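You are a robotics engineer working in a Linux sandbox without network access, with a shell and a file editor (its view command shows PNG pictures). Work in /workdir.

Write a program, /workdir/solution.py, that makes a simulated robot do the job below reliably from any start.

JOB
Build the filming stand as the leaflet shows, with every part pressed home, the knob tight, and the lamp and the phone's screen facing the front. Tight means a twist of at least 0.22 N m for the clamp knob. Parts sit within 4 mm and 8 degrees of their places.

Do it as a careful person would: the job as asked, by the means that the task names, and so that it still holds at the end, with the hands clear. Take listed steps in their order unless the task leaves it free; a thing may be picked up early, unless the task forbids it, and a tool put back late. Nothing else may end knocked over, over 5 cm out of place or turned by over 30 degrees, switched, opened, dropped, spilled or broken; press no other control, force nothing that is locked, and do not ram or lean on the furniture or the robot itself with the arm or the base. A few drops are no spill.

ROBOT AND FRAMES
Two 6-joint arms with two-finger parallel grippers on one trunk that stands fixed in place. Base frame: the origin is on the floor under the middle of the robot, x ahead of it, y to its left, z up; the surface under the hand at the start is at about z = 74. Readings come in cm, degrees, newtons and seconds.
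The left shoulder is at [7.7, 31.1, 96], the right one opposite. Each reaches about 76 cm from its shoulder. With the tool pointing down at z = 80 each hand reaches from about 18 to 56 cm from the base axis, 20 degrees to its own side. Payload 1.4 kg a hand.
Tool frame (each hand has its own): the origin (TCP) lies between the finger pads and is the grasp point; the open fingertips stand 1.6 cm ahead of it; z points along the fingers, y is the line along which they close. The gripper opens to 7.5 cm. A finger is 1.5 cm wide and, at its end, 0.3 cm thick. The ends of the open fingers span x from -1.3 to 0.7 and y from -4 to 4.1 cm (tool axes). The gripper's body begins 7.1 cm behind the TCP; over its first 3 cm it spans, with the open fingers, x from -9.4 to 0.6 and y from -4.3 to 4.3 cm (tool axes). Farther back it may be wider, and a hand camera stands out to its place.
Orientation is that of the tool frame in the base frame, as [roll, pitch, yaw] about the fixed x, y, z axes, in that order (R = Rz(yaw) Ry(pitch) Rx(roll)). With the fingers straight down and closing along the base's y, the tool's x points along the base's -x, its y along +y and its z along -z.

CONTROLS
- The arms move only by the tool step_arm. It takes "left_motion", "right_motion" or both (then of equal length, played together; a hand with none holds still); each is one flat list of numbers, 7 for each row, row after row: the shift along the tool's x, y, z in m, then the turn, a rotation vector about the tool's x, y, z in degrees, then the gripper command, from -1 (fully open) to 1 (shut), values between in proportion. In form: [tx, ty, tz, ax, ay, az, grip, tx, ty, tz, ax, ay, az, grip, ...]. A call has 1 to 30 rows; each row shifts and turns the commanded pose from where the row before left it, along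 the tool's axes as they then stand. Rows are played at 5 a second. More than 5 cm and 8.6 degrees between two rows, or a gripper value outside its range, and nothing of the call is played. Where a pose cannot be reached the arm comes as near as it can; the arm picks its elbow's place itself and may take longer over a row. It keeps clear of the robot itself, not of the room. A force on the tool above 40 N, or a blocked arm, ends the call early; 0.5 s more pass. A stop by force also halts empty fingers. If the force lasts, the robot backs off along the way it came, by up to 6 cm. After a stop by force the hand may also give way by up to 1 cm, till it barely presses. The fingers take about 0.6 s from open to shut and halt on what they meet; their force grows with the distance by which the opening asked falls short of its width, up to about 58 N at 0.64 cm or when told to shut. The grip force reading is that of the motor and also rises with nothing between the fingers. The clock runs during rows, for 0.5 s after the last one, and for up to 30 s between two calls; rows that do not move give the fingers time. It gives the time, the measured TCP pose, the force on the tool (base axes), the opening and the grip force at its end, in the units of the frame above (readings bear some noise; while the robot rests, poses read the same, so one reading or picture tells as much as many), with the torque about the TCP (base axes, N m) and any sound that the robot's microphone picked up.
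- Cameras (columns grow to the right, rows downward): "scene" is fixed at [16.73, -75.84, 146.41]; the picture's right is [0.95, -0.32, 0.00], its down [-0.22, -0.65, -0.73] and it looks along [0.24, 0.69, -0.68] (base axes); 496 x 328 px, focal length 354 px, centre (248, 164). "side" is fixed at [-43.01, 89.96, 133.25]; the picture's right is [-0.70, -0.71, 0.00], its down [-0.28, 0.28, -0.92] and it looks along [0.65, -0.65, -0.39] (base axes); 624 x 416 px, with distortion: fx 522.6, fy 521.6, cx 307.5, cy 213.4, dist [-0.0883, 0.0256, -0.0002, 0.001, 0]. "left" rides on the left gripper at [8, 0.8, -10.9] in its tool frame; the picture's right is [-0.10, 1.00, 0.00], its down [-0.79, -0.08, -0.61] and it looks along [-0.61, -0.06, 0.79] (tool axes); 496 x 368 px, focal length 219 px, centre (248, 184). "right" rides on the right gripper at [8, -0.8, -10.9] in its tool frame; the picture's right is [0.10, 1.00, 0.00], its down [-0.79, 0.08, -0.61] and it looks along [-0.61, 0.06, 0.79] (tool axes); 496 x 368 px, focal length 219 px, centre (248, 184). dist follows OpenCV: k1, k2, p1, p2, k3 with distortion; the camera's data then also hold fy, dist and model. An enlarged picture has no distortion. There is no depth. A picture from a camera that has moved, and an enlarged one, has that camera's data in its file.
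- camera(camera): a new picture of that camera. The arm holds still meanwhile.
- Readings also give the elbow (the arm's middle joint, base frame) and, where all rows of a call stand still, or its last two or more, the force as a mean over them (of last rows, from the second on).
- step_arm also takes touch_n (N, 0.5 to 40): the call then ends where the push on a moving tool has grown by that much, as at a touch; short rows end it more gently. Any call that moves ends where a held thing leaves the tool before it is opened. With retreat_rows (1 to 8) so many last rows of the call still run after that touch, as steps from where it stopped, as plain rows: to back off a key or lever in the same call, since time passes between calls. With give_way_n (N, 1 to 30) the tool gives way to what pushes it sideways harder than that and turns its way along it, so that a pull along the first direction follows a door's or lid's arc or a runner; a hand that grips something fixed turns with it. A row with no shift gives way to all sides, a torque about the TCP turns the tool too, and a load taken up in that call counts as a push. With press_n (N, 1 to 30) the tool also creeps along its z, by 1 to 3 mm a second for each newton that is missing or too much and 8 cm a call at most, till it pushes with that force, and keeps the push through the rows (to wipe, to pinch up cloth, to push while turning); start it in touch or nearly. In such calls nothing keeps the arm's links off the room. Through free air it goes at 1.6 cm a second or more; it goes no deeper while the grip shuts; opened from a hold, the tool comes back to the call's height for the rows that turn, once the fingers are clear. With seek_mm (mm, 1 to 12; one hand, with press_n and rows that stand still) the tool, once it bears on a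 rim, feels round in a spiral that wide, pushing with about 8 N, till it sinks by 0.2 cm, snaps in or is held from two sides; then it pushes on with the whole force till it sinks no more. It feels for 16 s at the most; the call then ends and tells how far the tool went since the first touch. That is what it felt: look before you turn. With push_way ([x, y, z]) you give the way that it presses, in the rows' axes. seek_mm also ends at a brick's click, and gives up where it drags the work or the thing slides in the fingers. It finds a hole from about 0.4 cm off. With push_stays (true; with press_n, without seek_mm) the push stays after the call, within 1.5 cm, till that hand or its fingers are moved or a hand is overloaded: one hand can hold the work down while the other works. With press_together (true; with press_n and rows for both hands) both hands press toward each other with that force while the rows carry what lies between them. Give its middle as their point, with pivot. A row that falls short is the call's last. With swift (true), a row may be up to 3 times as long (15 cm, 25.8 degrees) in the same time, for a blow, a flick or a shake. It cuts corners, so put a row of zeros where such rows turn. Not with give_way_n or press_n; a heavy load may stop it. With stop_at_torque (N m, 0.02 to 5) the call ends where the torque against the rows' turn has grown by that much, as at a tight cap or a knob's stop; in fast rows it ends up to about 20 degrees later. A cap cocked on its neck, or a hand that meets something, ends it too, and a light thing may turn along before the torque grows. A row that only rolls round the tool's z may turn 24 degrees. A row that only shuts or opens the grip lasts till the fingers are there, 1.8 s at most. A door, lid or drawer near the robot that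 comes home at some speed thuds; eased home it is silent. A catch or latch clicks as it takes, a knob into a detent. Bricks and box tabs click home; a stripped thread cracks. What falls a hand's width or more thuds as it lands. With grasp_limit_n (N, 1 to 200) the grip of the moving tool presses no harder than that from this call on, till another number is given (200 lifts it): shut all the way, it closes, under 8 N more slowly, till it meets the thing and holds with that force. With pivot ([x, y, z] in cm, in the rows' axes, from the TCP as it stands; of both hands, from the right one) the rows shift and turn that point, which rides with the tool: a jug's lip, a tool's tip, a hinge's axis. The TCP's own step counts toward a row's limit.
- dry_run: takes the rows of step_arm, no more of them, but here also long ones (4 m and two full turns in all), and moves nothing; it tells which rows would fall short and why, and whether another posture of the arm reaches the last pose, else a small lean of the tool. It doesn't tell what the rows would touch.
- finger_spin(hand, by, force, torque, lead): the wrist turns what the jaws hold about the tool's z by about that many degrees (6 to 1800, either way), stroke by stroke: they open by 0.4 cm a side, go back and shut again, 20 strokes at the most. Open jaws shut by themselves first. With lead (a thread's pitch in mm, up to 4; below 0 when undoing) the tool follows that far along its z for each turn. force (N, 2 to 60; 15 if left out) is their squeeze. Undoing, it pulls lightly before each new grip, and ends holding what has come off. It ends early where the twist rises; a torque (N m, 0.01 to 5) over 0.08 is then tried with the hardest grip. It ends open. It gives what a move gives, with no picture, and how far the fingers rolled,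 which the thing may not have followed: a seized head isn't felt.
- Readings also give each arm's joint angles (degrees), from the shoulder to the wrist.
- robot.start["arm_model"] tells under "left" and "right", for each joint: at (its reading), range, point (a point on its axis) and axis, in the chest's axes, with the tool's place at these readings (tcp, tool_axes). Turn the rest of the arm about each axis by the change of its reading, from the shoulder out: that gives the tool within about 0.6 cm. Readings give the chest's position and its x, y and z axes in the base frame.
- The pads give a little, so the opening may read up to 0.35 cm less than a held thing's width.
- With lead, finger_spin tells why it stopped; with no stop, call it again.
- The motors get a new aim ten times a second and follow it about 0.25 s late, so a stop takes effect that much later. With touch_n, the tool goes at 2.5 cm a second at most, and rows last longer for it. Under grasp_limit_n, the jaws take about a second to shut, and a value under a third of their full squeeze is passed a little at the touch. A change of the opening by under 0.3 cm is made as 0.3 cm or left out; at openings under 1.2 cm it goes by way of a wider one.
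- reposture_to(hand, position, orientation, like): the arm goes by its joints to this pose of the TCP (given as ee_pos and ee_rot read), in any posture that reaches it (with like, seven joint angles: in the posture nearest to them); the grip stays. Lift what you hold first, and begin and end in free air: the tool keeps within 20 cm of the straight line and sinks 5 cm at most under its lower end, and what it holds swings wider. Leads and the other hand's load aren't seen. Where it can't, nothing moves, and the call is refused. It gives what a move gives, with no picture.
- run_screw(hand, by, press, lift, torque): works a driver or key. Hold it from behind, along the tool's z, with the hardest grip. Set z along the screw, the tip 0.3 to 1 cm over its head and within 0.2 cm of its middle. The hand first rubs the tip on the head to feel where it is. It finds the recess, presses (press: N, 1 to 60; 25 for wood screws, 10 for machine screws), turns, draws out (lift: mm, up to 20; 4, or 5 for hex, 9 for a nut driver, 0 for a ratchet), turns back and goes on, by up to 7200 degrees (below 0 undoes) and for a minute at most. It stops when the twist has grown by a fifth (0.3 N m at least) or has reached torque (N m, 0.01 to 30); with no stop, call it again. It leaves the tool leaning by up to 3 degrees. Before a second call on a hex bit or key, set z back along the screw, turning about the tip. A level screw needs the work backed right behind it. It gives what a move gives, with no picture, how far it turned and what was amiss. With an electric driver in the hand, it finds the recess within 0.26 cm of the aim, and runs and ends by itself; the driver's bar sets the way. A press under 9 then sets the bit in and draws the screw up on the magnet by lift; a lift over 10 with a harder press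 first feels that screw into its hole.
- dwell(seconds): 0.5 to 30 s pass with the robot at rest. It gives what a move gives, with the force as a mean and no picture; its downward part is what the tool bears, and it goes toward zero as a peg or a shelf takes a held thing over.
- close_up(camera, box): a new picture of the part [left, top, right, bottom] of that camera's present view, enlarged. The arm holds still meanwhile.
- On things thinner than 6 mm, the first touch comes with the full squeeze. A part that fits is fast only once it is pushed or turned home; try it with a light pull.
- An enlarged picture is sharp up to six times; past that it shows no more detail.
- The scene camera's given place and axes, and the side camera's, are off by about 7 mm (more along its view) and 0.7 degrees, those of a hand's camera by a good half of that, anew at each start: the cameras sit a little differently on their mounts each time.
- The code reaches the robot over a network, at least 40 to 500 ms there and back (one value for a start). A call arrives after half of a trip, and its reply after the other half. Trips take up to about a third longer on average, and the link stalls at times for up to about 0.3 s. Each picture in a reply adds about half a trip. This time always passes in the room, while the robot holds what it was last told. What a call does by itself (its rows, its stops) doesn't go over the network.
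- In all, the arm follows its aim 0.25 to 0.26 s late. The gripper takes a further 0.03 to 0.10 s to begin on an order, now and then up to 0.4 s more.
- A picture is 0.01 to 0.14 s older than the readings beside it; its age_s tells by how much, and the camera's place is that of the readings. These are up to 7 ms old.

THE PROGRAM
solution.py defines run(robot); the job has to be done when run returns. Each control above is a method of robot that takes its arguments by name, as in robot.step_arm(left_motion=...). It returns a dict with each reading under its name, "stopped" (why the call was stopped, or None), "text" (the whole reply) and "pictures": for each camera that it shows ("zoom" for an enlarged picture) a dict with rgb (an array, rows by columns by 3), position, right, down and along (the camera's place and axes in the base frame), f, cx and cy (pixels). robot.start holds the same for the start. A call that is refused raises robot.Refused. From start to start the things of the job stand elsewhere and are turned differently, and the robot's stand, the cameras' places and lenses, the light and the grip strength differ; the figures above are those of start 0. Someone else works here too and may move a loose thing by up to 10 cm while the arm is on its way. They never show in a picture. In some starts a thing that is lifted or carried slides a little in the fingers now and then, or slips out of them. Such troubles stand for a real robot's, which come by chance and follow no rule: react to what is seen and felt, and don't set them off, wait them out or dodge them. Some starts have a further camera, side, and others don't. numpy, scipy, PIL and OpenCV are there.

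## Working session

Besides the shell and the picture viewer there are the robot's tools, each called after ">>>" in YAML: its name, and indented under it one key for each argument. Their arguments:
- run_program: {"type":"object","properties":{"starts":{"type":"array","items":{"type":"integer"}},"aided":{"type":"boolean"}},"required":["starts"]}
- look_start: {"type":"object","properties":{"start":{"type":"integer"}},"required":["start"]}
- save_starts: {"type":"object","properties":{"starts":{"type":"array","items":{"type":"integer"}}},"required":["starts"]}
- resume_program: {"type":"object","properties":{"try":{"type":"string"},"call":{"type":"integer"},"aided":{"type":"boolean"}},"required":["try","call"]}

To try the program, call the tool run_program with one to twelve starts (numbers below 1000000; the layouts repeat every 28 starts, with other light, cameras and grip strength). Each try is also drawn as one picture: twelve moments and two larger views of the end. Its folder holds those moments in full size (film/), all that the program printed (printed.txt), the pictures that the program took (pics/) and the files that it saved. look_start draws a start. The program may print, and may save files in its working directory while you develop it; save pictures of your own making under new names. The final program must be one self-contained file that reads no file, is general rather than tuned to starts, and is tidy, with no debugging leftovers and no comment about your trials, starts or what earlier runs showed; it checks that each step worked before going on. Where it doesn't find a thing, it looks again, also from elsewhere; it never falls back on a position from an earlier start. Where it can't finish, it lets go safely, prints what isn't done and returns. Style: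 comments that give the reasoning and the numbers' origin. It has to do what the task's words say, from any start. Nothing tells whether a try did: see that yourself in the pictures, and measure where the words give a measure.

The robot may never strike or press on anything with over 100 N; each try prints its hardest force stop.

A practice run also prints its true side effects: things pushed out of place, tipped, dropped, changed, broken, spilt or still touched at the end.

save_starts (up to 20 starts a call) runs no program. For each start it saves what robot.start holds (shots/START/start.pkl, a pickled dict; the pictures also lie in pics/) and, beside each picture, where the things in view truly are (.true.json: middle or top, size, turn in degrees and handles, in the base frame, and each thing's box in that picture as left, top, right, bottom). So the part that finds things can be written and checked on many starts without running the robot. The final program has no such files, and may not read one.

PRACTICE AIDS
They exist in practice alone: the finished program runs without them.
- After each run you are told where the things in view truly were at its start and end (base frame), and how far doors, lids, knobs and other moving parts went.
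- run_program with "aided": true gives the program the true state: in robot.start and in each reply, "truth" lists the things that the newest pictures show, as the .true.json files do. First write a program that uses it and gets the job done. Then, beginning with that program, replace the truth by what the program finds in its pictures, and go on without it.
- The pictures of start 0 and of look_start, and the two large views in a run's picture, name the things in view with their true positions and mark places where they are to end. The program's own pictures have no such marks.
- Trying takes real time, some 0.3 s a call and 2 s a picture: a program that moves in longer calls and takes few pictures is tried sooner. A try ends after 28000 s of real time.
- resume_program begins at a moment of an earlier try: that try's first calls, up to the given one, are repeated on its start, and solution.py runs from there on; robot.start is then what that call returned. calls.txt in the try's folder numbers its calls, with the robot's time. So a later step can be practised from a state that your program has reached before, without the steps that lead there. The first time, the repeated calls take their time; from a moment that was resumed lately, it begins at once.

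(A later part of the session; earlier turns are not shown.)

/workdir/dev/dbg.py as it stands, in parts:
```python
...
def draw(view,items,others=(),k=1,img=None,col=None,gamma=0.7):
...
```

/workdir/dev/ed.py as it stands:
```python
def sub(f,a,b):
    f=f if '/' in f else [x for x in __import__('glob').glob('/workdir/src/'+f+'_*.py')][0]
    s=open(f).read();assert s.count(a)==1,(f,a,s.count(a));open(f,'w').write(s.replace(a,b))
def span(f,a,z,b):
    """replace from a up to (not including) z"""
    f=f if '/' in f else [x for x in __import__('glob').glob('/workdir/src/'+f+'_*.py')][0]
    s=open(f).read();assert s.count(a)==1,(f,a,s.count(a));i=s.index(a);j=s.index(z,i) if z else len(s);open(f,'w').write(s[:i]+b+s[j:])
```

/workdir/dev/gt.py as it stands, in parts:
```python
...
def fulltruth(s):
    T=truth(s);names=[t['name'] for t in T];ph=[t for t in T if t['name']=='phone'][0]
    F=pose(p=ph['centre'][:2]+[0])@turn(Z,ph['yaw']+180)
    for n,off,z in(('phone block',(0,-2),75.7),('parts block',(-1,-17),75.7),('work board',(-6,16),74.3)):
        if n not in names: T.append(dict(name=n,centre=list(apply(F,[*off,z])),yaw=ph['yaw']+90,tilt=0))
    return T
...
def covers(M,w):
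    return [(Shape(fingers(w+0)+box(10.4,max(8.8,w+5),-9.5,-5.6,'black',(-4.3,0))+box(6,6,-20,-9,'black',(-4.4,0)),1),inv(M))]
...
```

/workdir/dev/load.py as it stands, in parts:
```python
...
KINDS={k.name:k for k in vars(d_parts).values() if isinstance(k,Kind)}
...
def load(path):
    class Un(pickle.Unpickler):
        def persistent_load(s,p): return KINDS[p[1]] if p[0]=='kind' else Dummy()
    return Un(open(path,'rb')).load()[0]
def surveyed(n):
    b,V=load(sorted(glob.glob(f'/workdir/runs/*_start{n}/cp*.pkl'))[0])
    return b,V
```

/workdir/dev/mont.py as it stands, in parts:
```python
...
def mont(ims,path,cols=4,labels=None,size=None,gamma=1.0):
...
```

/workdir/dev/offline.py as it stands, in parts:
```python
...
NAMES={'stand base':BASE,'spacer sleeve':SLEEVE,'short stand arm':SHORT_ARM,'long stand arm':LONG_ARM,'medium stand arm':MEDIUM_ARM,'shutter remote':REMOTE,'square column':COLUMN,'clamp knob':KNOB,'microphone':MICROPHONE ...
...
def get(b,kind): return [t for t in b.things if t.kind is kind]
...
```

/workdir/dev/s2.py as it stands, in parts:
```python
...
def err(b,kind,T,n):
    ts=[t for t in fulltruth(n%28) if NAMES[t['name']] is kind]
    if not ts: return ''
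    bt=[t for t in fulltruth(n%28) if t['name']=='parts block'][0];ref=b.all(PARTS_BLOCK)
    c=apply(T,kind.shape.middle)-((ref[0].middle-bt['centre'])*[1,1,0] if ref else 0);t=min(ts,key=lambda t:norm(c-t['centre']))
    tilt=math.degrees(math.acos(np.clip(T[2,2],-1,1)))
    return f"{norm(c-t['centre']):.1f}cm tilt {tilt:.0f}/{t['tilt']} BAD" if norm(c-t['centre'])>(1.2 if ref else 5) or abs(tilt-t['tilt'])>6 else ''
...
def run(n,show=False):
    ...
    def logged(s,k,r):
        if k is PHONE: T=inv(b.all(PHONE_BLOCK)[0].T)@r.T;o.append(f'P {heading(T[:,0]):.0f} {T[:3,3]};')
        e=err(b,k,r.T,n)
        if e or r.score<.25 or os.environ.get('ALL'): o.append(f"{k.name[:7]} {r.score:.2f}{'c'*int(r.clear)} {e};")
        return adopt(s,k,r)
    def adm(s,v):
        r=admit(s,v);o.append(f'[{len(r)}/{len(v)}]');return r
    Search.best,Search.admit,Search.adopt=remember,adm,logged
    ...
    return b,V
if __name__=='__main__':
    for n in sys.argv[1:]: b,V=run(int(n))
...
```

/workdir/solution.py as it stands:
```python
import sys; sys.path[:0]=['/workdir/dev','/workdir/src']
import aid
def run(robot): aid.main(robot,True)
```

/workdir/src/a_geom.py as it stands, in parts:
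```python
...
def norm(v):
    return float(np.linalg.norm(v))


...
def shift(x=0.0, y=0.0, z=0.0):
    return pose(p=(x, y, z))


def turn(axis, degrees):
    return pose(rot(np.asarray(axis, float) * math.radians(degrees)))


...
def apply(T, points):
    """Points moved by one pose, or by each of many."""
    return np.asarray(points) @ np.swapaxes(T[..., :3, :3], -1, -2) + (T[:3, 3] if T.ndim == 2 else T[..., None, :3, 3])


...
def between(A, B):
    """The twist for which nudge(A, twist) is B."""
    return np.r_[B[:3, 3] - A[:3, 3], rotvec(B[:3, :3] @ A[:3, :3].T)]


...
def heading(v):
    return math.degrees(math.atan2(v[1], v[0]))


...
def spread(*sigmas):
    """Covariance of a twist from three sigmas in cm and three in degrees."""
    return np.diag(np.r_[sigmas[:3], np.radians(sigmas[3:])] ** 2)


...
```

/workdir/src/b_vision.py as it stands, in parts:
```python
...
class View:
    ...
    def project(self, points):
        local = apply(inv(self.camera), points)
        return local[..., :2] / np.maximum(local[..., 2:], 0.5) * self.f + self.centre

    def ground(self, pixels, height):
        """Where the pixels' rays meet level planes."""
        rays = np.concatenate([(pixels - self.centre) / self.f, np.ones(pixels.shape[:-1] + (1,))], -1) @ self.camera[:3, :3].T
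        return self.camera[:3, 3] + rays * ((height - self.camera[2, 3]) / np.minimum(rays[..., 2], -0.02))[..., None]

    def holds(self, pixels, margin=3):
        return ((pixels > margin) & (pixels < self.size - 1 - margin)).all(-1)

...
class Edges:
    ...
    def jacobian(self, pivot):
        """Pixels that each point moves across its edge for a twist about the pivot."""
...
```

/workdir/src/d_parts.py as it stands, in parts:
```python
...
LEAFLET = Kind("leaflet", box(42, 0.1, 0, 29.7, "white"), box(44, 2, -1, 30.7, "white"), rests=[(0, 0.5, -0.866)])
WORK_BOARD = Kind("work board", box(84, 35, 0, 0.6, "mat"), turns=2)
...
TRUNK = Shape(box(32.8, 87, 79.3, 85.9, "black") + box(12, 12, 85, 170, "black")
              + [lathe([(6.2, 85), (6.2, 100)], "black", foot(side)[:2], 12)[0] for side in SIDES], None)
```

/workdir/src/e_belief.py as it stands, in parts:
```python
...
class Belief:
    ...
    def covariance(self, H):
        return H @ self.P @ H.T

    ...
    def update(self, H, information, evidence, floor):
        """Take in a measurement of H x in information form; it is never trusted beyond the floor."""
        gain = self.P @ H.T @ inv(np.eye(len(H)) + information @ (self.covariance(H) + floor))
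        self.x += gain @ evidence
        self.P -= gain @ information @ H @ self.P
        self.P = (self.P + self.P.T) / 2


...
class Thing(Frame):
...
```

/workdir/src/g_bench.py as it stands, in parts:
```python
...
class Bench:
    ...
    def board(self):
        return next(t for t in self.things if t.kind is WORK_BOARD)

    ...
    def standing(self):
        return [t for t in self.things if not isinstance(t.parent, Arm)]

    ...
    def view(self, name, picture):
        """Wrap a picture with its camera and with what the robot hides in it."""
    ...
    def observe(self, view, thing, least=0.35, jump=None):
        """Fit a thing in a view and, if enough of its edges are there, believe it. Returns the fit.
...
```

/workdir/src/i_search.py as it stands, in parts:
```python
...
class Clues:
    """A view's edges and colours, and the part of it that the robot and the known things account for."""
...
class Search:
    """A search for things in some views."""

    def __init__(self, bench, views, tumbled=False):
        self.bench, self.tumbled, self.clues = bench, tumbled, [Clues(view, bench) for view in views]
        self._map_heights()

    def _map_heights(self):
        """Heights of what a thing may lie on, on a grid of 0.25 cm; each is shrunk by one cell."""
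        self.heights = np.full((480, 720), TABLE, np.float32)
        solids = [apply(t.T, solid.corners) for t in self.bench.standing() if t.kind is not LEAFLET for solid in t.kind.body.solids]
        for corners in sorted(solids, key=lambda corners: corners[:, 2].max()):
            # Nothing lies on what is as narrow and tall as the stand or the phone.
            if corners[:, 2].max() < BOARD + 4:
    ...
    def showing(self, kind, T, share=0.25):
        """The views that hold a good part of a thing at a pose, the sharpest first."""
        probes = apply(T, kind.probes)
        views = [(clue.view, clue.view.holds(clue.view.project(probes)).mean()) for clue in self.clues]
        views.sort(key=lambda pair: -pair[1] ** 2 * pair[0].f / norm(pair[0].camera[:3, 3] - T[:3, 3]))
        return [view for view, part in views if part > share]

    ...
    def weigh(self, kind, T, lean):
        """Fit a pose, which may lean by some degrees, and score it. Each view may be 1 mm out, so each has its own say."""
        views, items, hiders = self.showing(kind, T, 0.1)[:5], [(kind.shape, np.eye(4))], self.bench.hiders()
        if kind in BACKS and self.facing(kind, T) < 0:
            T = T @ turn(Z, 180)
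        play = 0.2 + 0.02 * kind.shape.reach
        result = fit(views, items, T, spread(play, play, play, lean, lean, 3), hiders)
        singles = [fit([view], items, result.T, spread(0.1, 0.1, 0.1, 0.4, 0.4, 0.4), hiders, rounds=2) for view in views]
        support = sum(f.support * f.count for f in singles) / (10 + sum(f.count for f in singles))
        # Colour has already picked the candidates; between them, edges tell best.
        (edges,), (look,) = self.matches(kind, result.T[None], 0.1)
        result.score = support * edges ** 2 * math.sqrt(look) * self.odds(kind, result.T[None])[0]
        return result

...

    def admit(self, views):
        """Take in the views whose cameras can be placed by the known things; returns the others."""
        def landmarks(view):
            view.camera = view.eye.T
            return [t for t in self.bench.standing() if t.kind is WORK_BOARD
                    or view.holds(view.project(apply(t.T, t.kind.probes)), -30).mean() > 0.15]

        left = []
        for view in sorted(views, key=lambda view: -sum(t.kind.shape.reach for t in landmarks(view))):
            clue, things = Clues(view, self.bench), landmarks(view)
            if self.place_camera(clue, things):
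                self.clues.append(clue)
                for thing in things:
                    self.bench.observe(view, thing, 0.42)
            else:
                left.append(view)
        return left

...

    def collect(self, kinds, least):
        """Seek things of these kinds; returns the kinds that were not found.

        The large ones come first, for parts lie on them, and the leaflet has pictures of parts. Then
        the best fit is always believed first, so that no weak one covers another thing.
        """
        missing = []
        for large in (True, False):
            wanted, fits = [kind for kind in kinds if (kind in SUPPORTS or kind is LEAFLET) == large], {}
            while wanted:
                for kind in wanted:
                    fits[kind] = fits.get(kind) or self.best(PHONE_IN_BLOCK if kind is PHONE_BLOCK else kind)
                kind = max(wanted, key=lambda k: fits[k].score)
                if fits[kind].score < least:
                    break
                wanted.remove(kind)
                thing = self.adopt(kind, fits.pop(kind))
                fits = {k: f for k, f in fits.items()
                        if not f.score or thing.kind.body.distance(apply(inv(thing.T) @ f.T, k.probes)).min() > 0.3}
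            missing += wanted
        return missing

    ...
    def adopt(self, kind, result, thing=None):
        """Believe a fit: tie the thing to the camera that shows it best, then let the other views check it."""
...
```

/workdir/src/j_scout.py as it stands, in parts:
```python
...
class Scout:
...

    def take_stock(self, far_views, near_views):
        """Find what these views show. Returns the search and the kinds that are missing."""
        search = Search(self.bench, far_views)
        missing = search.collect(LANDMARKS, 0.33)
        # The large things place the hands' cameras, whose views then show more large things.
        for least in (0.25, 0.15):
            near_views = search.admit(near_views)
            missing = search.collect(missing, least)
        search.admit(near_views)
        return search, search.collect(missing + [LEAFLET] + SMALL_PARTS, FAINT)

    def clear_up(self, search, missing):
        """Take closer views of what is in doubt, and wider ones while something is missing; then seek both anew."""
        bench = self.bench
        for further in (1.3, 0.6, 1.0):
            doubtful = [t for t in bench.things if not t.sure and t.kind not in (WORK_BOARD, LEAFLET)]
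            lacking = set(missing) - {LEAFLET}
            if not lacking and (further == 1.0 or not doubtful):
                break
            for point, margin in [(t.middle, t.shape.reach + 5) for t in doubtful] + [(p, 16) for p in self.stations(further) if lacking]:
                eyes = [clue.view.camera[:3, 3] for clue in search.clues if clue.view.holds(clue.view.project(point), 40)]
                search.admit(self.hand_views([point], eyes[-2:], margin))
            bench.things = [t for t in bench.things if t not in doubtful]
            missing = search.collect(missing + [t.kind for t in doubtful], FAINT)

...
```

>>> run_program:
  starts: [68,100,101,102,103,104]
  aided: true

```text
start 68: the program ran to its end; ended at 74 s after 40 calls; force stops 0; side effects: none; picture: runs/043_start68/film.png
truly, at the start (base frame, cm): stand base middle [52.1, 2.2, 76.3], turned -87.0 degrees; spacer sleeve middle [32.8, 18.2, 75.5], turned -154.0 degrees; short stand arm middle [55.4, 25.4, 75.6], turned 114.0 degrees; spacer sleeve middle [42.2, 43.1, 75.5], turned 119.0 degrees; long stand arm middle [46.9, 31.4, 75.6], turned -87.0 degrees; spacer sleeve middle [25.8, 24.6, 75.5], turned -62.0 degrees; medium stand arm middle [27.2, -2.9, 75.6], turned 23.0 degrees; phone middle [48.4, -12.1, 78.6], turned -177.0 degrees; shutter remote middle [32.4, -35.9, 75.4], turned 6.0 degrees; square column middle [31.4, -23.1, 75.9], turned 8.0 degrees; clamp knob middle [31.4, -13.9, 75.6], turned 3.0 degrees; microphone middle [34.9, -42.1, 75.1], turned 101.0 degrees; foam windscreen middle [27.5, -31.5, 76.1], turned 10.0 degrees; video lamp middle [48.3, -32.1, 78.7], turned -87.0 degrees; phone cradle middle [48.5, -15.9, 77.1], turned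 3.0 degrees; phone block middle [48.5, -14.1, 75.7], turned -87.0 degrees
truly, at the end (base frame, cm): stand base middle [52.1, 2.2, 76.3], turned -87.0 degrees; spacer sleeve middle [32.8, 18.2, 75.5], turned -154.0 degrees; short stand arm middle [55.4, 25.4, 75.6], turned 114.0 degrees; spacer sleeve middle [42.2, 43.1, 75.5], turned 119.0 degrees; long stand arm middle [46.9, 31.4, 75.6], turned -87.0 degrees; spacer sleeve middle [25.8, 24.6, 75.5], turned -62.0 degrees; medium stand arm middle [27.2, -2.9, 75.6], turned 23.0 degrees; phone middle [48.4, -12.1, 78.6], turned -177.0 degrees; shutter remote middle [32.4, -35.9, 75.4], turned 6.0 degrees; square column middle [31.4, -23.1, 75.9], turned 8.0 degrees; clamp knob middle [31.4, -13.9, 75.6], turned 3.0 degrees; microphone middle [34.9, -42.1, 75.1], turned 101.0 degrees; foam windscreen middle [27.5, -31.5, 76.1], turned 10.0 degrees; video lamp middle [48.3, -32.1, 78.7], turned -87.0 degrees; phone cradle middle [48.5, -15.9, 77.1], turned 3.0 degrees; parts block middle [48.1, -29.1, 75.7], turned -87.0 degrees

start 100: the program ran to its end; ended at 54 s after 31 calls; force stops 0; side effects: none; picture: runs/043_start100/film.png
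truly, at the start (base frame, cm): stand base middle [53.0, 4.8, 76.3], turned 93.0 degrees; spacer sleeve middle [42.1, 25.7, 75.5], turned 93.0 degrees; short stand arm middle [58.9, 24.9, 75.6], turned 30.0 degrees; spacer sleeve middle [33.0, 44.0, 75.5], turned -174.0 degrees; long stand arm middle [58.7, 39.4, 75.6], turned 178.0 degrees; spacer sleeve middle [47.4, 41.0, 75.5], turned -174.0 degrees; medium stand arm middle [34.0, 15.2, 75.6], turned 160.0 degrees; phone middle [51.1, -9.9, 78.6], turned 180.0 degrees; shutter remote middle [41.9, -41.3, 74.8], turned 29.0 degrees; square column middle [31.0, -33.6, 75.8], turned -113.0 degrees; clamp knob middle [37.9, -10.8, 75.6], turned 63.0 degrees; microphone middle [25.7, -22.5, 75.1], turned -170.0 degrees; foam windscreen middle [47.1, -39.7, 75.5], turned 15.0 degrees; video lamp middle [50.0, -29.9, 78.7], turned -90.0 degrees; phone cradle middle [51.1, -13.7, 77.1], turned 0.0 degrees; work board middle [45.2, 6.1, 74.3], turned -90.0 degrees
truly, at the end (base frame, cm): stand base middle [53.0, 4.8, 76.3], turned 93.0 degrees; spacer sleeve middle [42.1, 25.7, 75.5], turned 93.0 degrees; short stand arm middle [58.9, 24.9, 75.6], turned 30.0 degrees; spacer sleeve middle [33.0, 44.0, 75.5], turned -174.0 degrees; long stand arm middle [58.7, 39.4, 75.6], turned 178.0 degrees; spacer sleeve middle [47.4, 41.0, 75.5], turned -174.0 degrees; medium stand arm middle [34.0, 15.2, 75.6], turned 160.0 degrees; phone middle [51.1, -9.9, 78.6], turned 180.0 degrees; shutter remote middle [41.9, -41.3, 74.8], turned 29.0 degrees; square column middle [31.0, -33.6, 75.8], turned -113.0 degrees; clamp knob middle [37.9, -10.8, 75.6], turned 63.0 degrees; microphone middle [25.7, -22.5, 75.1], turned -170.0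 degrees; foam windscreen middle [47.1, -39.7, 75.5], turned 15.0 degrees; video lamp middle [50.0, -29.9, 78.7], turned -90.0 degrees; phone cradle middle [51.1, -13.7, 77.1], turned 0.0 degrees; parts block middle [50.0, -26.9, 75.7], turned -90.0 degrees

start 101: the program ran to its end; ended at 56 s after 32 calls; force stops 0; side effects: none; picture: runs/043_start101/film.png
truly, at the start (base frame, cm): stand base middle [53.2, 11.4, 76.3], turned 126.0 degrees; spacer sleeve middle [46.0, 49.2, 75.5], turned -77.0 degrees; short stand arm middle [54.9, 42.8, 75.6], turned 91.0 degrees; spacer sleeve middle [37.3, 29.6, 75.5], turned 38.0 degrees; long stand arm middle [65.5, 40.5, 75.6], turned 160.0 degrees; spacer sleeve middle [38.3, 43.8, 75.5], turned -41.0 degrees; medium stand arm middle [48.3, 32.8, 75.6], turned -13.0 degrees; phone middle [55.6, -8.3, 78.6], turned 179.0 degrees; shutter remote middle [34.4, 0.9, 75.4], turned -115.0 degrees; square column middle [32.8, -27.9, 75.9], turned 89.0 degrees; clamp knob middle [39.5, -6.7, 75.6], turned -90.0 degrees; microphone middle [67.0, -30.1, 75.5], turned -47.0 degrees; foam windscreen middle [71.5, -6.8, 75.5], turned -123.0 degrees; video lamp middle [54.2, -37.6, 75.3], turned 155.0 degrees; phone cradle middle [55.5, -12.1, 77.1], turned -1.0 degrees; work board middle [49.7, 7.7, 74.3], turned -91.0 degrees
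truly, at the end (base frame, cm): stand base middle [53.2, 11.4, 76.3], turned 126.0 degrees; spacer sleeve middle [46.0, 49.2, 75.5], turned -77.0 degrees; short stand arm middle [54.9, 42.8, 75.6], turned 91.0 degrees; spacer sleeve middle [37.3, 29.6, 75.5], turned 38.0 degrees; long stand arm middle [65.5, 40.5, 75.6], turned 160.0 degrees; spacer sleeve middle [38.3, 43.8, 75.5], turned -41.0 degrees; medium stand arm middle [48.3, 32.8, 75.6], turned -13.0 degrees; phone middle [55.6, -8.3, 78.6], turned 179.0 degrees; shutter remote middle [34.4, 0.9, 75.4], turned -115.0 degrees; square column middle [32.8, -27.9, 75.9], turned 89.0 degrees; clamp knob middle [39.5, -6.7, 75.6], turned -90.0 degrees; microphone middle [67.0, -30.1, 75.5], turned -47.0 degrees; foam windscreen middle [71.5, -6.8, 75.5], turned -123.0 degrees; video lamp middle [54.2, -37.6, 75.3], turned 155.0 degrees; phone cradle middle [55.5, -12.1, 77.1], turned -1.0 degrees; parts block middle [54.4, -25.3, 75.7], turned -91.0 degrees

start 102: the program ran to its end; ended at 47 s after 31 calls; force stops 0; side effects: none; picture: runs/043_start102/film.png
truly, at the start (base frame, cm): stand base middle [46.1, 2.2, 76.3], turned -92.0 degrees; spacer sleeve middle [39.0, 38.0, 75.5], turned 158.0 degrees; short stand arm middle [52.4, 41.0, 75.6], turned 170.0 degrees; spacer sleeve middle [41.9, 29.1, 75.5], turned 50.0 degrees; long stand arm middle [58.8, 24.6, 75.6], turned 103.0 degrees; spacer sleeve middle [32.4, 44.0, 75.5], turned 42.0 degrees; medium stand arm middle [60.5, 7.4, 75.6], turned -58.0 degrees; phone middle [51.5, -14.0, 78.6], turned 178.0 degrees; shutter remote middle [29.9, 1.4, 75.4], turned -103.0 degrees; square column middle [55.5, -38.2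, 82.4], turned 153.0 degrees; clamp knob middle [38.6, -14.4, 75.6], turned -30.0 degrees; microphone middle [63.9, -32.5, 75.4], turned -2.0 degrees; foam windscreen middle [33.1, -36.0, 76.1], turned -175.0 degrees; video lamp middle [47.6, -40.1, 75.6], turned 57.0 degrees; phone cradle middle [52.1, -21.4, 75.5], turned -6.0 degrees; parts block middle [49.9, -30.9, 75.7], turned -92.0 degrees
truly, at the end (base frame, cm): stand base middle [46.1, 2.2, 76.3], turned -92.0 degrees; spacer sleeve middle [39.0, 38.0, 75.5], turned 158.0 degrees; short stand arm middle [52.4, 41.0, 75.6], turned 170.0 degrees; spacer sleeve middle [41.9, 29.1, 75.5], turned 50.0 degrees; long stand arm middle [58.8, 24.6, 75.6], turned 103.0 degrees; spacer sleeve middle [32.4, 44.0, 75.5], turned 42.0 degrees; medium stand arm middle [60.5, 7.4, 75.6], turned -58.0 degrees; phone middle [51.5, -14.0, 78.6], turned 178.0 degrees; shutter remote middle [29.9, 1.4, 75.4], turned -103.0 degrees; square column middle [55.5, -38.2, 82.4], turned 153.0 degrees; clamp knob middle [38.6, -14.4, 75.6], turned -30.0 degrees; microphone middle [63.9, -32.5, 75.4], turned -2.0 degrees; foam windscreen middle [33.1, -36.0, 76.1], turned -175.0 degrees; video lamp middle [47.6, -40.1, 75.6], turned 57.0 degrees; phone cradle middle [52.1, -21.4, 75.5], turned -6.0 degrees; parts block middle [49.9, -30.9, 75.7], turned -92.0 degrees

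start 103: the program ran to its end; ended at 52 s after 31 calls; force stops 0; side effects: none; picture: runs/043_start103/film.png
truly, at the start (base frame, cm): stand base middle [28.6, -8.3, 76.3], turned -177.0 degrees; spacer sleeve middle [38.7, 7.7, 75.5], turned 104.0 degrees; short stand arm middle [25.3, 5.7, 75.6], turned 64.0 degrees; spacer sleeve middle [24.1, 14.5, 75.5], turned -88.0 degrees; long stand arm middle [43.4, 30.3, 75.6], turned -164.0 degrees; spacer sleeve middle [28.2, 27.9, 75.5], turned 39.0 degrees; medium stand arm middle [32.9, 18.6, 75.6], turned 168.0 degrees; phone middle [41.3, -21.5, 78.6], turned -180.0 degrees; shutter remote middle [21.4, -37.0, 75.4], turned -62.0 degrees; square column middle [36.1, -30.6, 75.9], turned 174.0 degrees; clamp knob middle [24.8, -20.9, 75.6], turned -156.0 degrees; microphone middle [46.7, -13.9, 75.7], turned 47.0 degrees; foam windscreen middle [21.3, -29.6, 76.1], turned 69.0 degrees; video lamp middle [43.0, -52.0, 75.1], turned -157.0 degrees; phone cradle middle [52.7, -32.6, 75.5], turned -87.0 degrees; work board middle [35.3, -5.5, 74.3], turned -90.0 degrees
truly, at the end (base frame, cm): stand base middle [28.6, -8.3, 76.3], turned -177.0 degrees; spacer sleeve middle [38.7, 7.7, 75.5], turned 104.0 degrees; short stand arm middle [25.3, 5.7, 75.6], turned 64.0 degrees; spacer sleeve middle [24.1, 14.5, 75.5], turned -88.0 degrees; long stand arm middle [43.4, 30.3, 75.6], turned -164.0 degrees; spacer sleeve middle [28.2, 27.9, 75.5], turned 39.0 degrees; medium stand arm middle [32.9, 18.6, 75.6], turned 168.0 degrees; phone middle [41.3, -21.5, 78.6], turned -180.0 degrees; shutter remote middle [21.4, -37.0, 75.4], turned -62.0 degrees; square column middle [36.1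, -30.6, 75.9], turned 174.0 degrees; clamp knob middle [24.8, -20.9, 75.6], turned -156.0 degrees; microphone middle [46.7, -13.9, 75.7], turned 47.0 degrees; foam windscreen middle [21.3, -29.6, 76.1], turned 69.0 degrees; video lamp middle [43.0, -52.0, 75.1], turned -157.0 degrees; phone cradle middle [52.7, -32.6, 75.5], turned -87.0 degrees; parts block middle [40.4, -38.5, 75.7], turned -90.0 degrees

start 104: the program ran to its end; ended at 67 s after 41 calls; force stops 0; side effects: none; picture: runs/043_start104/film.png
truly, at the start (base frame, cm): stand base middle [47.7, -13.2, 76.3], turned -87.0 degrees; spacer sleeve middle [60.6, 2.1, 75.5], turned -177.0 degrees; short stand arm middle [53.9, 8.3, 75.6], turned 116.0 degrees; spacer sleeve middle [31.3, -12.3, 75.5], turned -91.0 degrees; long stand arm middle [56.9, 19.8, 75.6], turned -6.0 degrees; spacer sleeve middle [32.2, 14.9, 75.5], turned 87.0 degrees; medium stand arm middle [34.2, 25.9, 75.6], turned -159.0 degrees; phone middle [53.3, -32.0, 78.6], turned -179.0 degrees; shutter remote middle [42.4, -57.2, 75.4], turned 65.0 degrees; square column middle [39.1, -38.9, 75.9], turned -27.0 degrees; clamp knob middle [36.3, -33.3, 75.6], turned 1.0 degrees; microphone middle [41.7, -33.4, 75.7], turned -106.0 degrees; foam windscreen middle [64.1, -21.8, 76.1], turned -51.0 degrees; video lamp middle [44.2, -61.8, 75.1], turned -27.0 degrees; phone cradle middle [64.2, -39.3, 75.5], turned -4.0 degrees; work board middle [46.9, -16.1, 74.3], turned -89.0 degrees
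truly, at the end (base frame, cm): stand base middle [47.7, -13.2, 76.3], turned -87.0 degrees; spacer sleeve middle [60.6, 2.1, 75.5], turned -177.0 degrees; short stand arm middle [53.9, 8.3, 75.6], turned 116.0 degrees; spacer sleeve middle [31.3, -12.3, 75.5], turned -91.0 degrees; long stand arm middle [56.9, 19.8, 75.6], turned -6.0 degrees; spacer sleeve middle [32.2, 14.9, 75.5], turned 87.0 degrees; medium stand arm middle [34.2, 25.9, 75.6], turned -159.0 degrees; phone middle [53.3, -32.0, 78.6], turned -179.0 degrees; shutter remote middle [42.4, -57.2, 75.4], turned 65.0 degrees; square column middle [39.1, -38.9, 75.9], turned -27.0 degrees; clamp knob middle [36.3, -33.3, 75.6], turned 1.0 degrees; microphone middle [41.7, -33.4, 75.7], turned -106.0 degrees; foam windscreen middle [64.1, -21.8, 76.1], turned -51.0 degrees; video lamp middle [44.2, -61.8, 75.1], turned -27.0 degrees; phone cradle middle [64.2, -39.3, 75.5], turned -4.0 degrees; parts block middle [52.6, -49.0, 75.7], turned -89.0 degrees
```

```bash
cd /workdir && sed -i 's/aid.main(robot,True)/aid.main(robot)/' solution.py; cat dev/load.py | head -30; cat > dev/s4.py <<'E'
# offline take_stock on recorded views: s4.py START... (env TRACE=1, ALL=1, PIC=1)
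from load import *
import j_scout,os,glob,re,harness
from j_scout import Scout
from s2 import err
def stock(n):
    for d in sorted(glob.glob(f'/workdir/runs/*_start{n}'))[::-1]:
        m=re.search(r'CHECKPOINT (\d+) stock',open(d+'/log.txt').read())
        if m:
            class Un(pickle.Unpickler):
                def persistent_load(s,p): return harness.KINDS[p[1]] if p[0]=='kind' else None
            sc,far,near=Un(open(f'{d}/cp{m[1]}.pkl','rb')).load()[0]
            for t in sc.bench.things: t.shape=t.kind.shape
            return sc,far,near
    b,V=surveyed(n)
    for v in V[:7]: v.covers.append((TRUNK,inv(v.camera)))
    return Scout(b),V[1:7],V[7:]
def run(n):
    sc,far,near=stock(n);b=sc.bench;t0=time.time();o=[];adopt,admit,place=Search.adopt,Search.admit,Search.place_camera
    def logged(s,k,r):
        e=err(b,k,r.T,n)
        if e or os.environ.get('ALL'): o.append(f"{k.name[:7]} {r.score:.2f}{'c'*int(r.clear)} {e};")
        return adopt(s,k,r)
    def adm(s,v):
        r=admit(s,v);o.append(f'[{len(r)}/{len(v)}]');return r
    def off():
        e=[t.middle-min((u['centre'] for u in fulltruth(n%28) if NAMES[u['name']] is t.kind),key=lambda c:norm(c-t.middle)) for t in b.things if t.kind not in(LEAFLET,WORK_BOARD)]
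        return np.median(e,0)[:2].round(1) if e else ''
    def pl(s,c,things):
        r=place(s,c,things)
        if os.environ.get('TRACE'): print('  view',near.index(c.view),c.view.name,[t.name[:7] for t in things],r,off())
        return r
    Search.admit,Search.adopt,Search.place_camera=adm,logged,pl
    search,missing=sc.take_stock(far,near);Search.admit,Search.adopt,Search.place_camera=admit,adopt,place
    print(n,f'{time.time()-t0:.0f}s off',off(),*o,*['NO '+k.name for k in missing],'doubt',sum(not t.sure for t in b.things)-1,flush=True)
    if os.environ.get('PIC'):
        for v in far+near: v.camera=v.eye.T
        mont([draw(v,[(t.kind.shape,t.T) for t in b.things if t.kind is not WORK_BOARD]) for v in near],'v/a.png',4,size=(400,300))
if __name__=='__main__':
    for n in sys.argv[1:]: run(int(n))
E
cat > s4 <<'E'
#!/bin/bash
cd /workdir; a=(${@:-41 42 43 45 47 49 50 52 54 56 59 62 68 100 101 102 103 104}); h=$(( (${#a[@]}+1)/2 ))
./py dev/s4.py ${a[@]:0:$h} > /tmp/o1 2>&1 & ./py dev/s4.py ${a[@]:$h} > /tmp/o2 2>&1; wait; cat /tmp/o1 /tmp/o2 | sed "s, 0\.\([0-9][0-9]\), \1,g; s, ;,;,g"
E
chmod +x s4; TRACE=1 PIC=1 ./py dev/s4.py 68
```

```text
from offline import *
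import d_parts,glob
KINDS={k.name:k for k in vars(d_parts).values() if isinstance(k,Kind)}
class Dummy:
    class Refused(Exception): pass
def load(path):
    class Un(pickle.Unpickler):
        def persistent_load(s,p): return KINDS[p[1]] if p[0]=='kind' else Dummy()
    return Un(open(path,'rb')).load()[0]
def surveyed(n):
    b,V=load(sorted(glob.glob(f'/workdir/runs/*_start{n}/cp*.pkl'))[0])
    return b,V
  view 4 left ['work bo', 'phone b', 'parts b'] False [-0.5  4. ]
  view 5 left ['work bo', 'phone b', 'parts b'] False [-0.5  4. ]
  view 6 right ['work bo', 'parts b'] True [-2.2  2.6]
  view 7 right ['work bo', 'parts b'] True [-1.5  2.3]
  view 2 left ['work bo', 'phone b'] False [-1.4  2.1]
  view 0 left ['work bo'] True [-1.3  2.1]
  view 1 left ['work bo'] True [-1.1  2. ]
  view 3 left ['work bo'] True [-1.2  2. ]
  view 4 left ['work bo', 'phone b', 'parts b', 'medium '] True [-1.1  3.7]
  view 5 left ['work bo', 'phone b', 'parts b', 'medium '] True [-1.   3.7]
  view 2 left ['work bo', 'phone b', 'medium '] True [-1.   3.7]
68 46s off [-1.1  3.5] [3/8] medium  0.25c 3.6cm tilt 16/0 BAD; [0/3] [0/0] phone 0.39c 3.9cm tilt 2/0 BAD; clamp k 0.29c 3.4cm tilt 1/0 BAD; lamp 0.25 94.8cm tilt 91/0 BAD; shutter 0.24c 1.3cm tilt 2/0 BAD; cradle 0.19c 3.6cm tilt 3/0 BAD; column 0.17c 68.7cm tilt 25/93 BAD; sleeve 0.15c 1.4cm tilt 1/0 BAD; sleeve 0.14c 1.4cm tilt 1/0 BAD; NO long arm NO short arm NO sleeve NO windscreen doubt 11
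```

View /workdir/v/a.png

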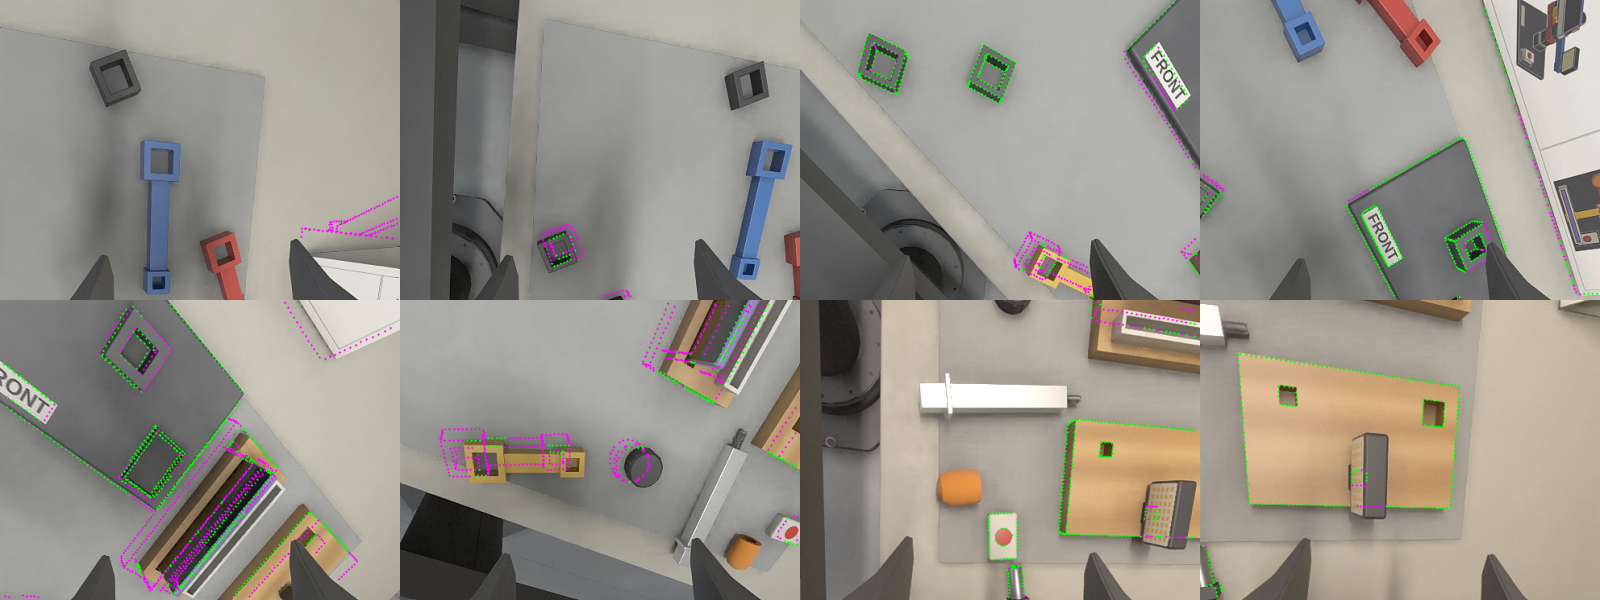

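```bash
cd /workdir && cp -r src /tmp/src_old && ./py - <<'E'
from ed import *
span('i','    def admit(self, views):','    def collect(self','''    def admit(self, views):
        """Take in more views, and let the known things in them correct their cameras."""
        for view in views:
            view.camera = view.eye.T
            self.clues.append(Clues(view, self.bench))
            self.check(view)

    def check(self, view):
        for thing in sorted(self.bench.standing(), key=lambda t: -t.shape.reach):
            if thing.kind is WORK_BOARD or thing.sure and view.holds(view.project(apply(thing.T, thing.kind.probes))).mean() > 0.25:
                self.bench.observe(view, thing, 0.45)

''')
sub('i','''    """A search for things in some views."""

    def __init__(self, bench, views, tumbled=False):
        self.bench, self.tumbled, self.clues = bench, tumbled, [Clues(view, bench) for view in views]
''','''    """A search for things in some views. askew: by how many degrees their camera may still be out."""

    def __init__(self, bench, views, tumbled=False, askew=0.0):
        self.bench, self.tumbled, self.askew, self.clues = bench, tumbled, askew, [Clues(view, bench) for view in views]
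''')
sub('i','''        result = fit(views, items, T, spread(play, play, play, lean, lean, 3), hiders)
''','''        cov = spread(play, play, play, lean + self.askew, lean + self.askew, 3)
        # To a camera that is askew, a thing on the table is nearer or further than it seems.
        sight = math.radians(self.askew) * (T[:3, 3] - self.clues[0].view.camera[:3, 3])
        cov[:3, :3] += np.outer(sight, sight)
        result = fit(views, items, T, cov, hiders)
''')
span('j','    def take_stock(self','    def clear_up(self','''    def calibrate(self, groups):
        """Correct the cameras and the arms' readings by the large things, which all lie flat on the board.

        Each group of views is searched by itself. Sightings that agree are of one thing and tie their
        cameras together; one that agrees with no other, as a wrong one would, stays by itself.
        """
        bench, sightings, marks = self.bench, [], []
        for views in groups:
            search = Search(bench, views, askew=2.5 if views[0].name in SIDES else 0.5)
            for kind in LANDMARKS:
                result = search.best(PHONE_IN_BLOCK if kind is PHONE_BLOCK else kind)
                for view in search.showing(kind, result.T)[:1] if result.score > 0.25 else ():
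                    sightings.append((result, kind, view, inv(view.camera) @ result.T))
        floor = spread(0.08, 0.08, 0.15, 0.6, 0.6, 0.5)
        for result, kind, view, seen in sorted(sightings, key=lambda sighting: -sighting[0].score):
            T = view.eye.T @ seen
            flat = shift(*T[:2, 3], BOARD) @ turn(Z, heading(T[:, 0]))
            marks.append(Thing(kind, bench.room, flat, spread(5, 5, 0.05, 0.2, 0.2, 10)))
            for mark in marks:
                H, off = mark.jacobian(T[:3, 3]) - view.eye.jacobian(T[:3, 3]), between(mark.T, T)
                if mark.kind is kind and off @ inv(bench.belief.covariance(H) + result.cov + floor) @ off < 22:
                    bench.belief.update(H, inv(result.cov), inv(result.cov) @ off, floor)
                    break

    def take_stock(self, far_views, near_views):
        """Find what these views show. Returns the search and the kinds that are missing."""
        self.calibrate([far_views] + [[view] for view in near_views])
        search = Search(self.bench, far_views + near_views)
        missing = search.collect(LANDMARKS, 0.2)
        for view in near_views:
            search.check(view)
        return search, search.collect(missing + [LEAFLET] + SMALL_PARTS, FAINT)

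''')
s=open('dev/s4.py').read()
s=s.replace("adopt,admit,place=Search.adopt,Search.admit,Search.place_camera","adopt,admit,place=Search.adopt,Search.admit,Scout.calibrate")
a=s.index('    def pl(');z=s.index('    Search.admit,Search.adopt,Search.place_camera=adm')
s=s[:a]+'''    def pl(s,groups):
        best,up=Search.best,b.belief.update;seen=[];used=[]
        def bs(q,k):
            r=best(q,k)
            if r.score>.2: seen.append(f'{q.clues[0].view.name[0]}{k.name[:3]}{r.score*100:.0f}')
            return r
        Search.best=bs;b.belief.update=lambda *a:(used.append(1),up(*a));place(s,groups);Search.best=best;del b.belief.update
        d=[b.belief.covariance(v.eye.jacobian(v.ground(v.size/2,BOARD))-far[2].eye.jacobian(v.ground(v.size/2,BOARD))) for v in near]
        o.append(f'[{len(used)}/{len(seen)} d{max(math.sqrt(c[0,0]+c[1,1]) for c in d):.1f}]')
        if os.environ.get('TRACE'): print(*seen)
'''+s[z:].replace('Search.place_camera','Scout.calibrate')
open('dev/s4.py','w').write(s)
E
time ./s4
```

```text
Traceback (most recent call last):
  File "/workdir/dev/s4.py", line 46, in <module>
    for n in sys.argv[1:]: run(int(n))
                           ~~~^^^^^^^^
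  File "/workdir/dev/s4.py", line 41, in run
    print(n,f'{time.time()-t0:.0f}s off',off(),*o,*['NO '+k.name for k in missing],'doubt',sum(not t.sure for t in b.things)-1,flush=True)
                                                                                           ~~~^^^^^^^^^^^^^^^^^^^^^^^^^^^^^^
  File "/workdir/dev/s4.py", line 41, in <genexpr>
    print(n,f'{time.time()-t0:.0f}s off',off(),*o,*['NO '+k.name for k in missing],'doubt',sum(not t.sure for t in b.things)-1,flush=True)
                                                                                                   ^^^^^^
AttributeError: 'Thing' object has no attribute 'sure'
Traceback (most recent call last):
  File "/workdir/dev/s4.py", line 46, in <module>
    for n in sys.argv[1:]: run(int(n))
                           ~~~^^^^^^^^
  File "/workdir/dev/s4.py", line 41, in run
    print(n,f'{time.time()-t0:.0f}s off',off(),*o,*['NO '+k.name for k in missing],'doubt',sum(not t.sure for t in b.things)-1,flush=True)
                                                                                           ~~~^^^^^^^^^^^^^^^^^^^^^^^^^^^^^^
  File "/workdir/dev/s4.py", line 41, in <genexpr>
    print(n,f'{time.time()-t0:.0f}s off',off(),*o,*['NO '+k.name for k in missing],'doubt',sum(not t.sure for t in b.things)-1,flush=True)
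                                                                                                   ^^^^^^
AttributeError: 'Thing' object has no attribute 'sure'
real	0m35.870s
user	1m9.578s
sys	0m0.198s
```

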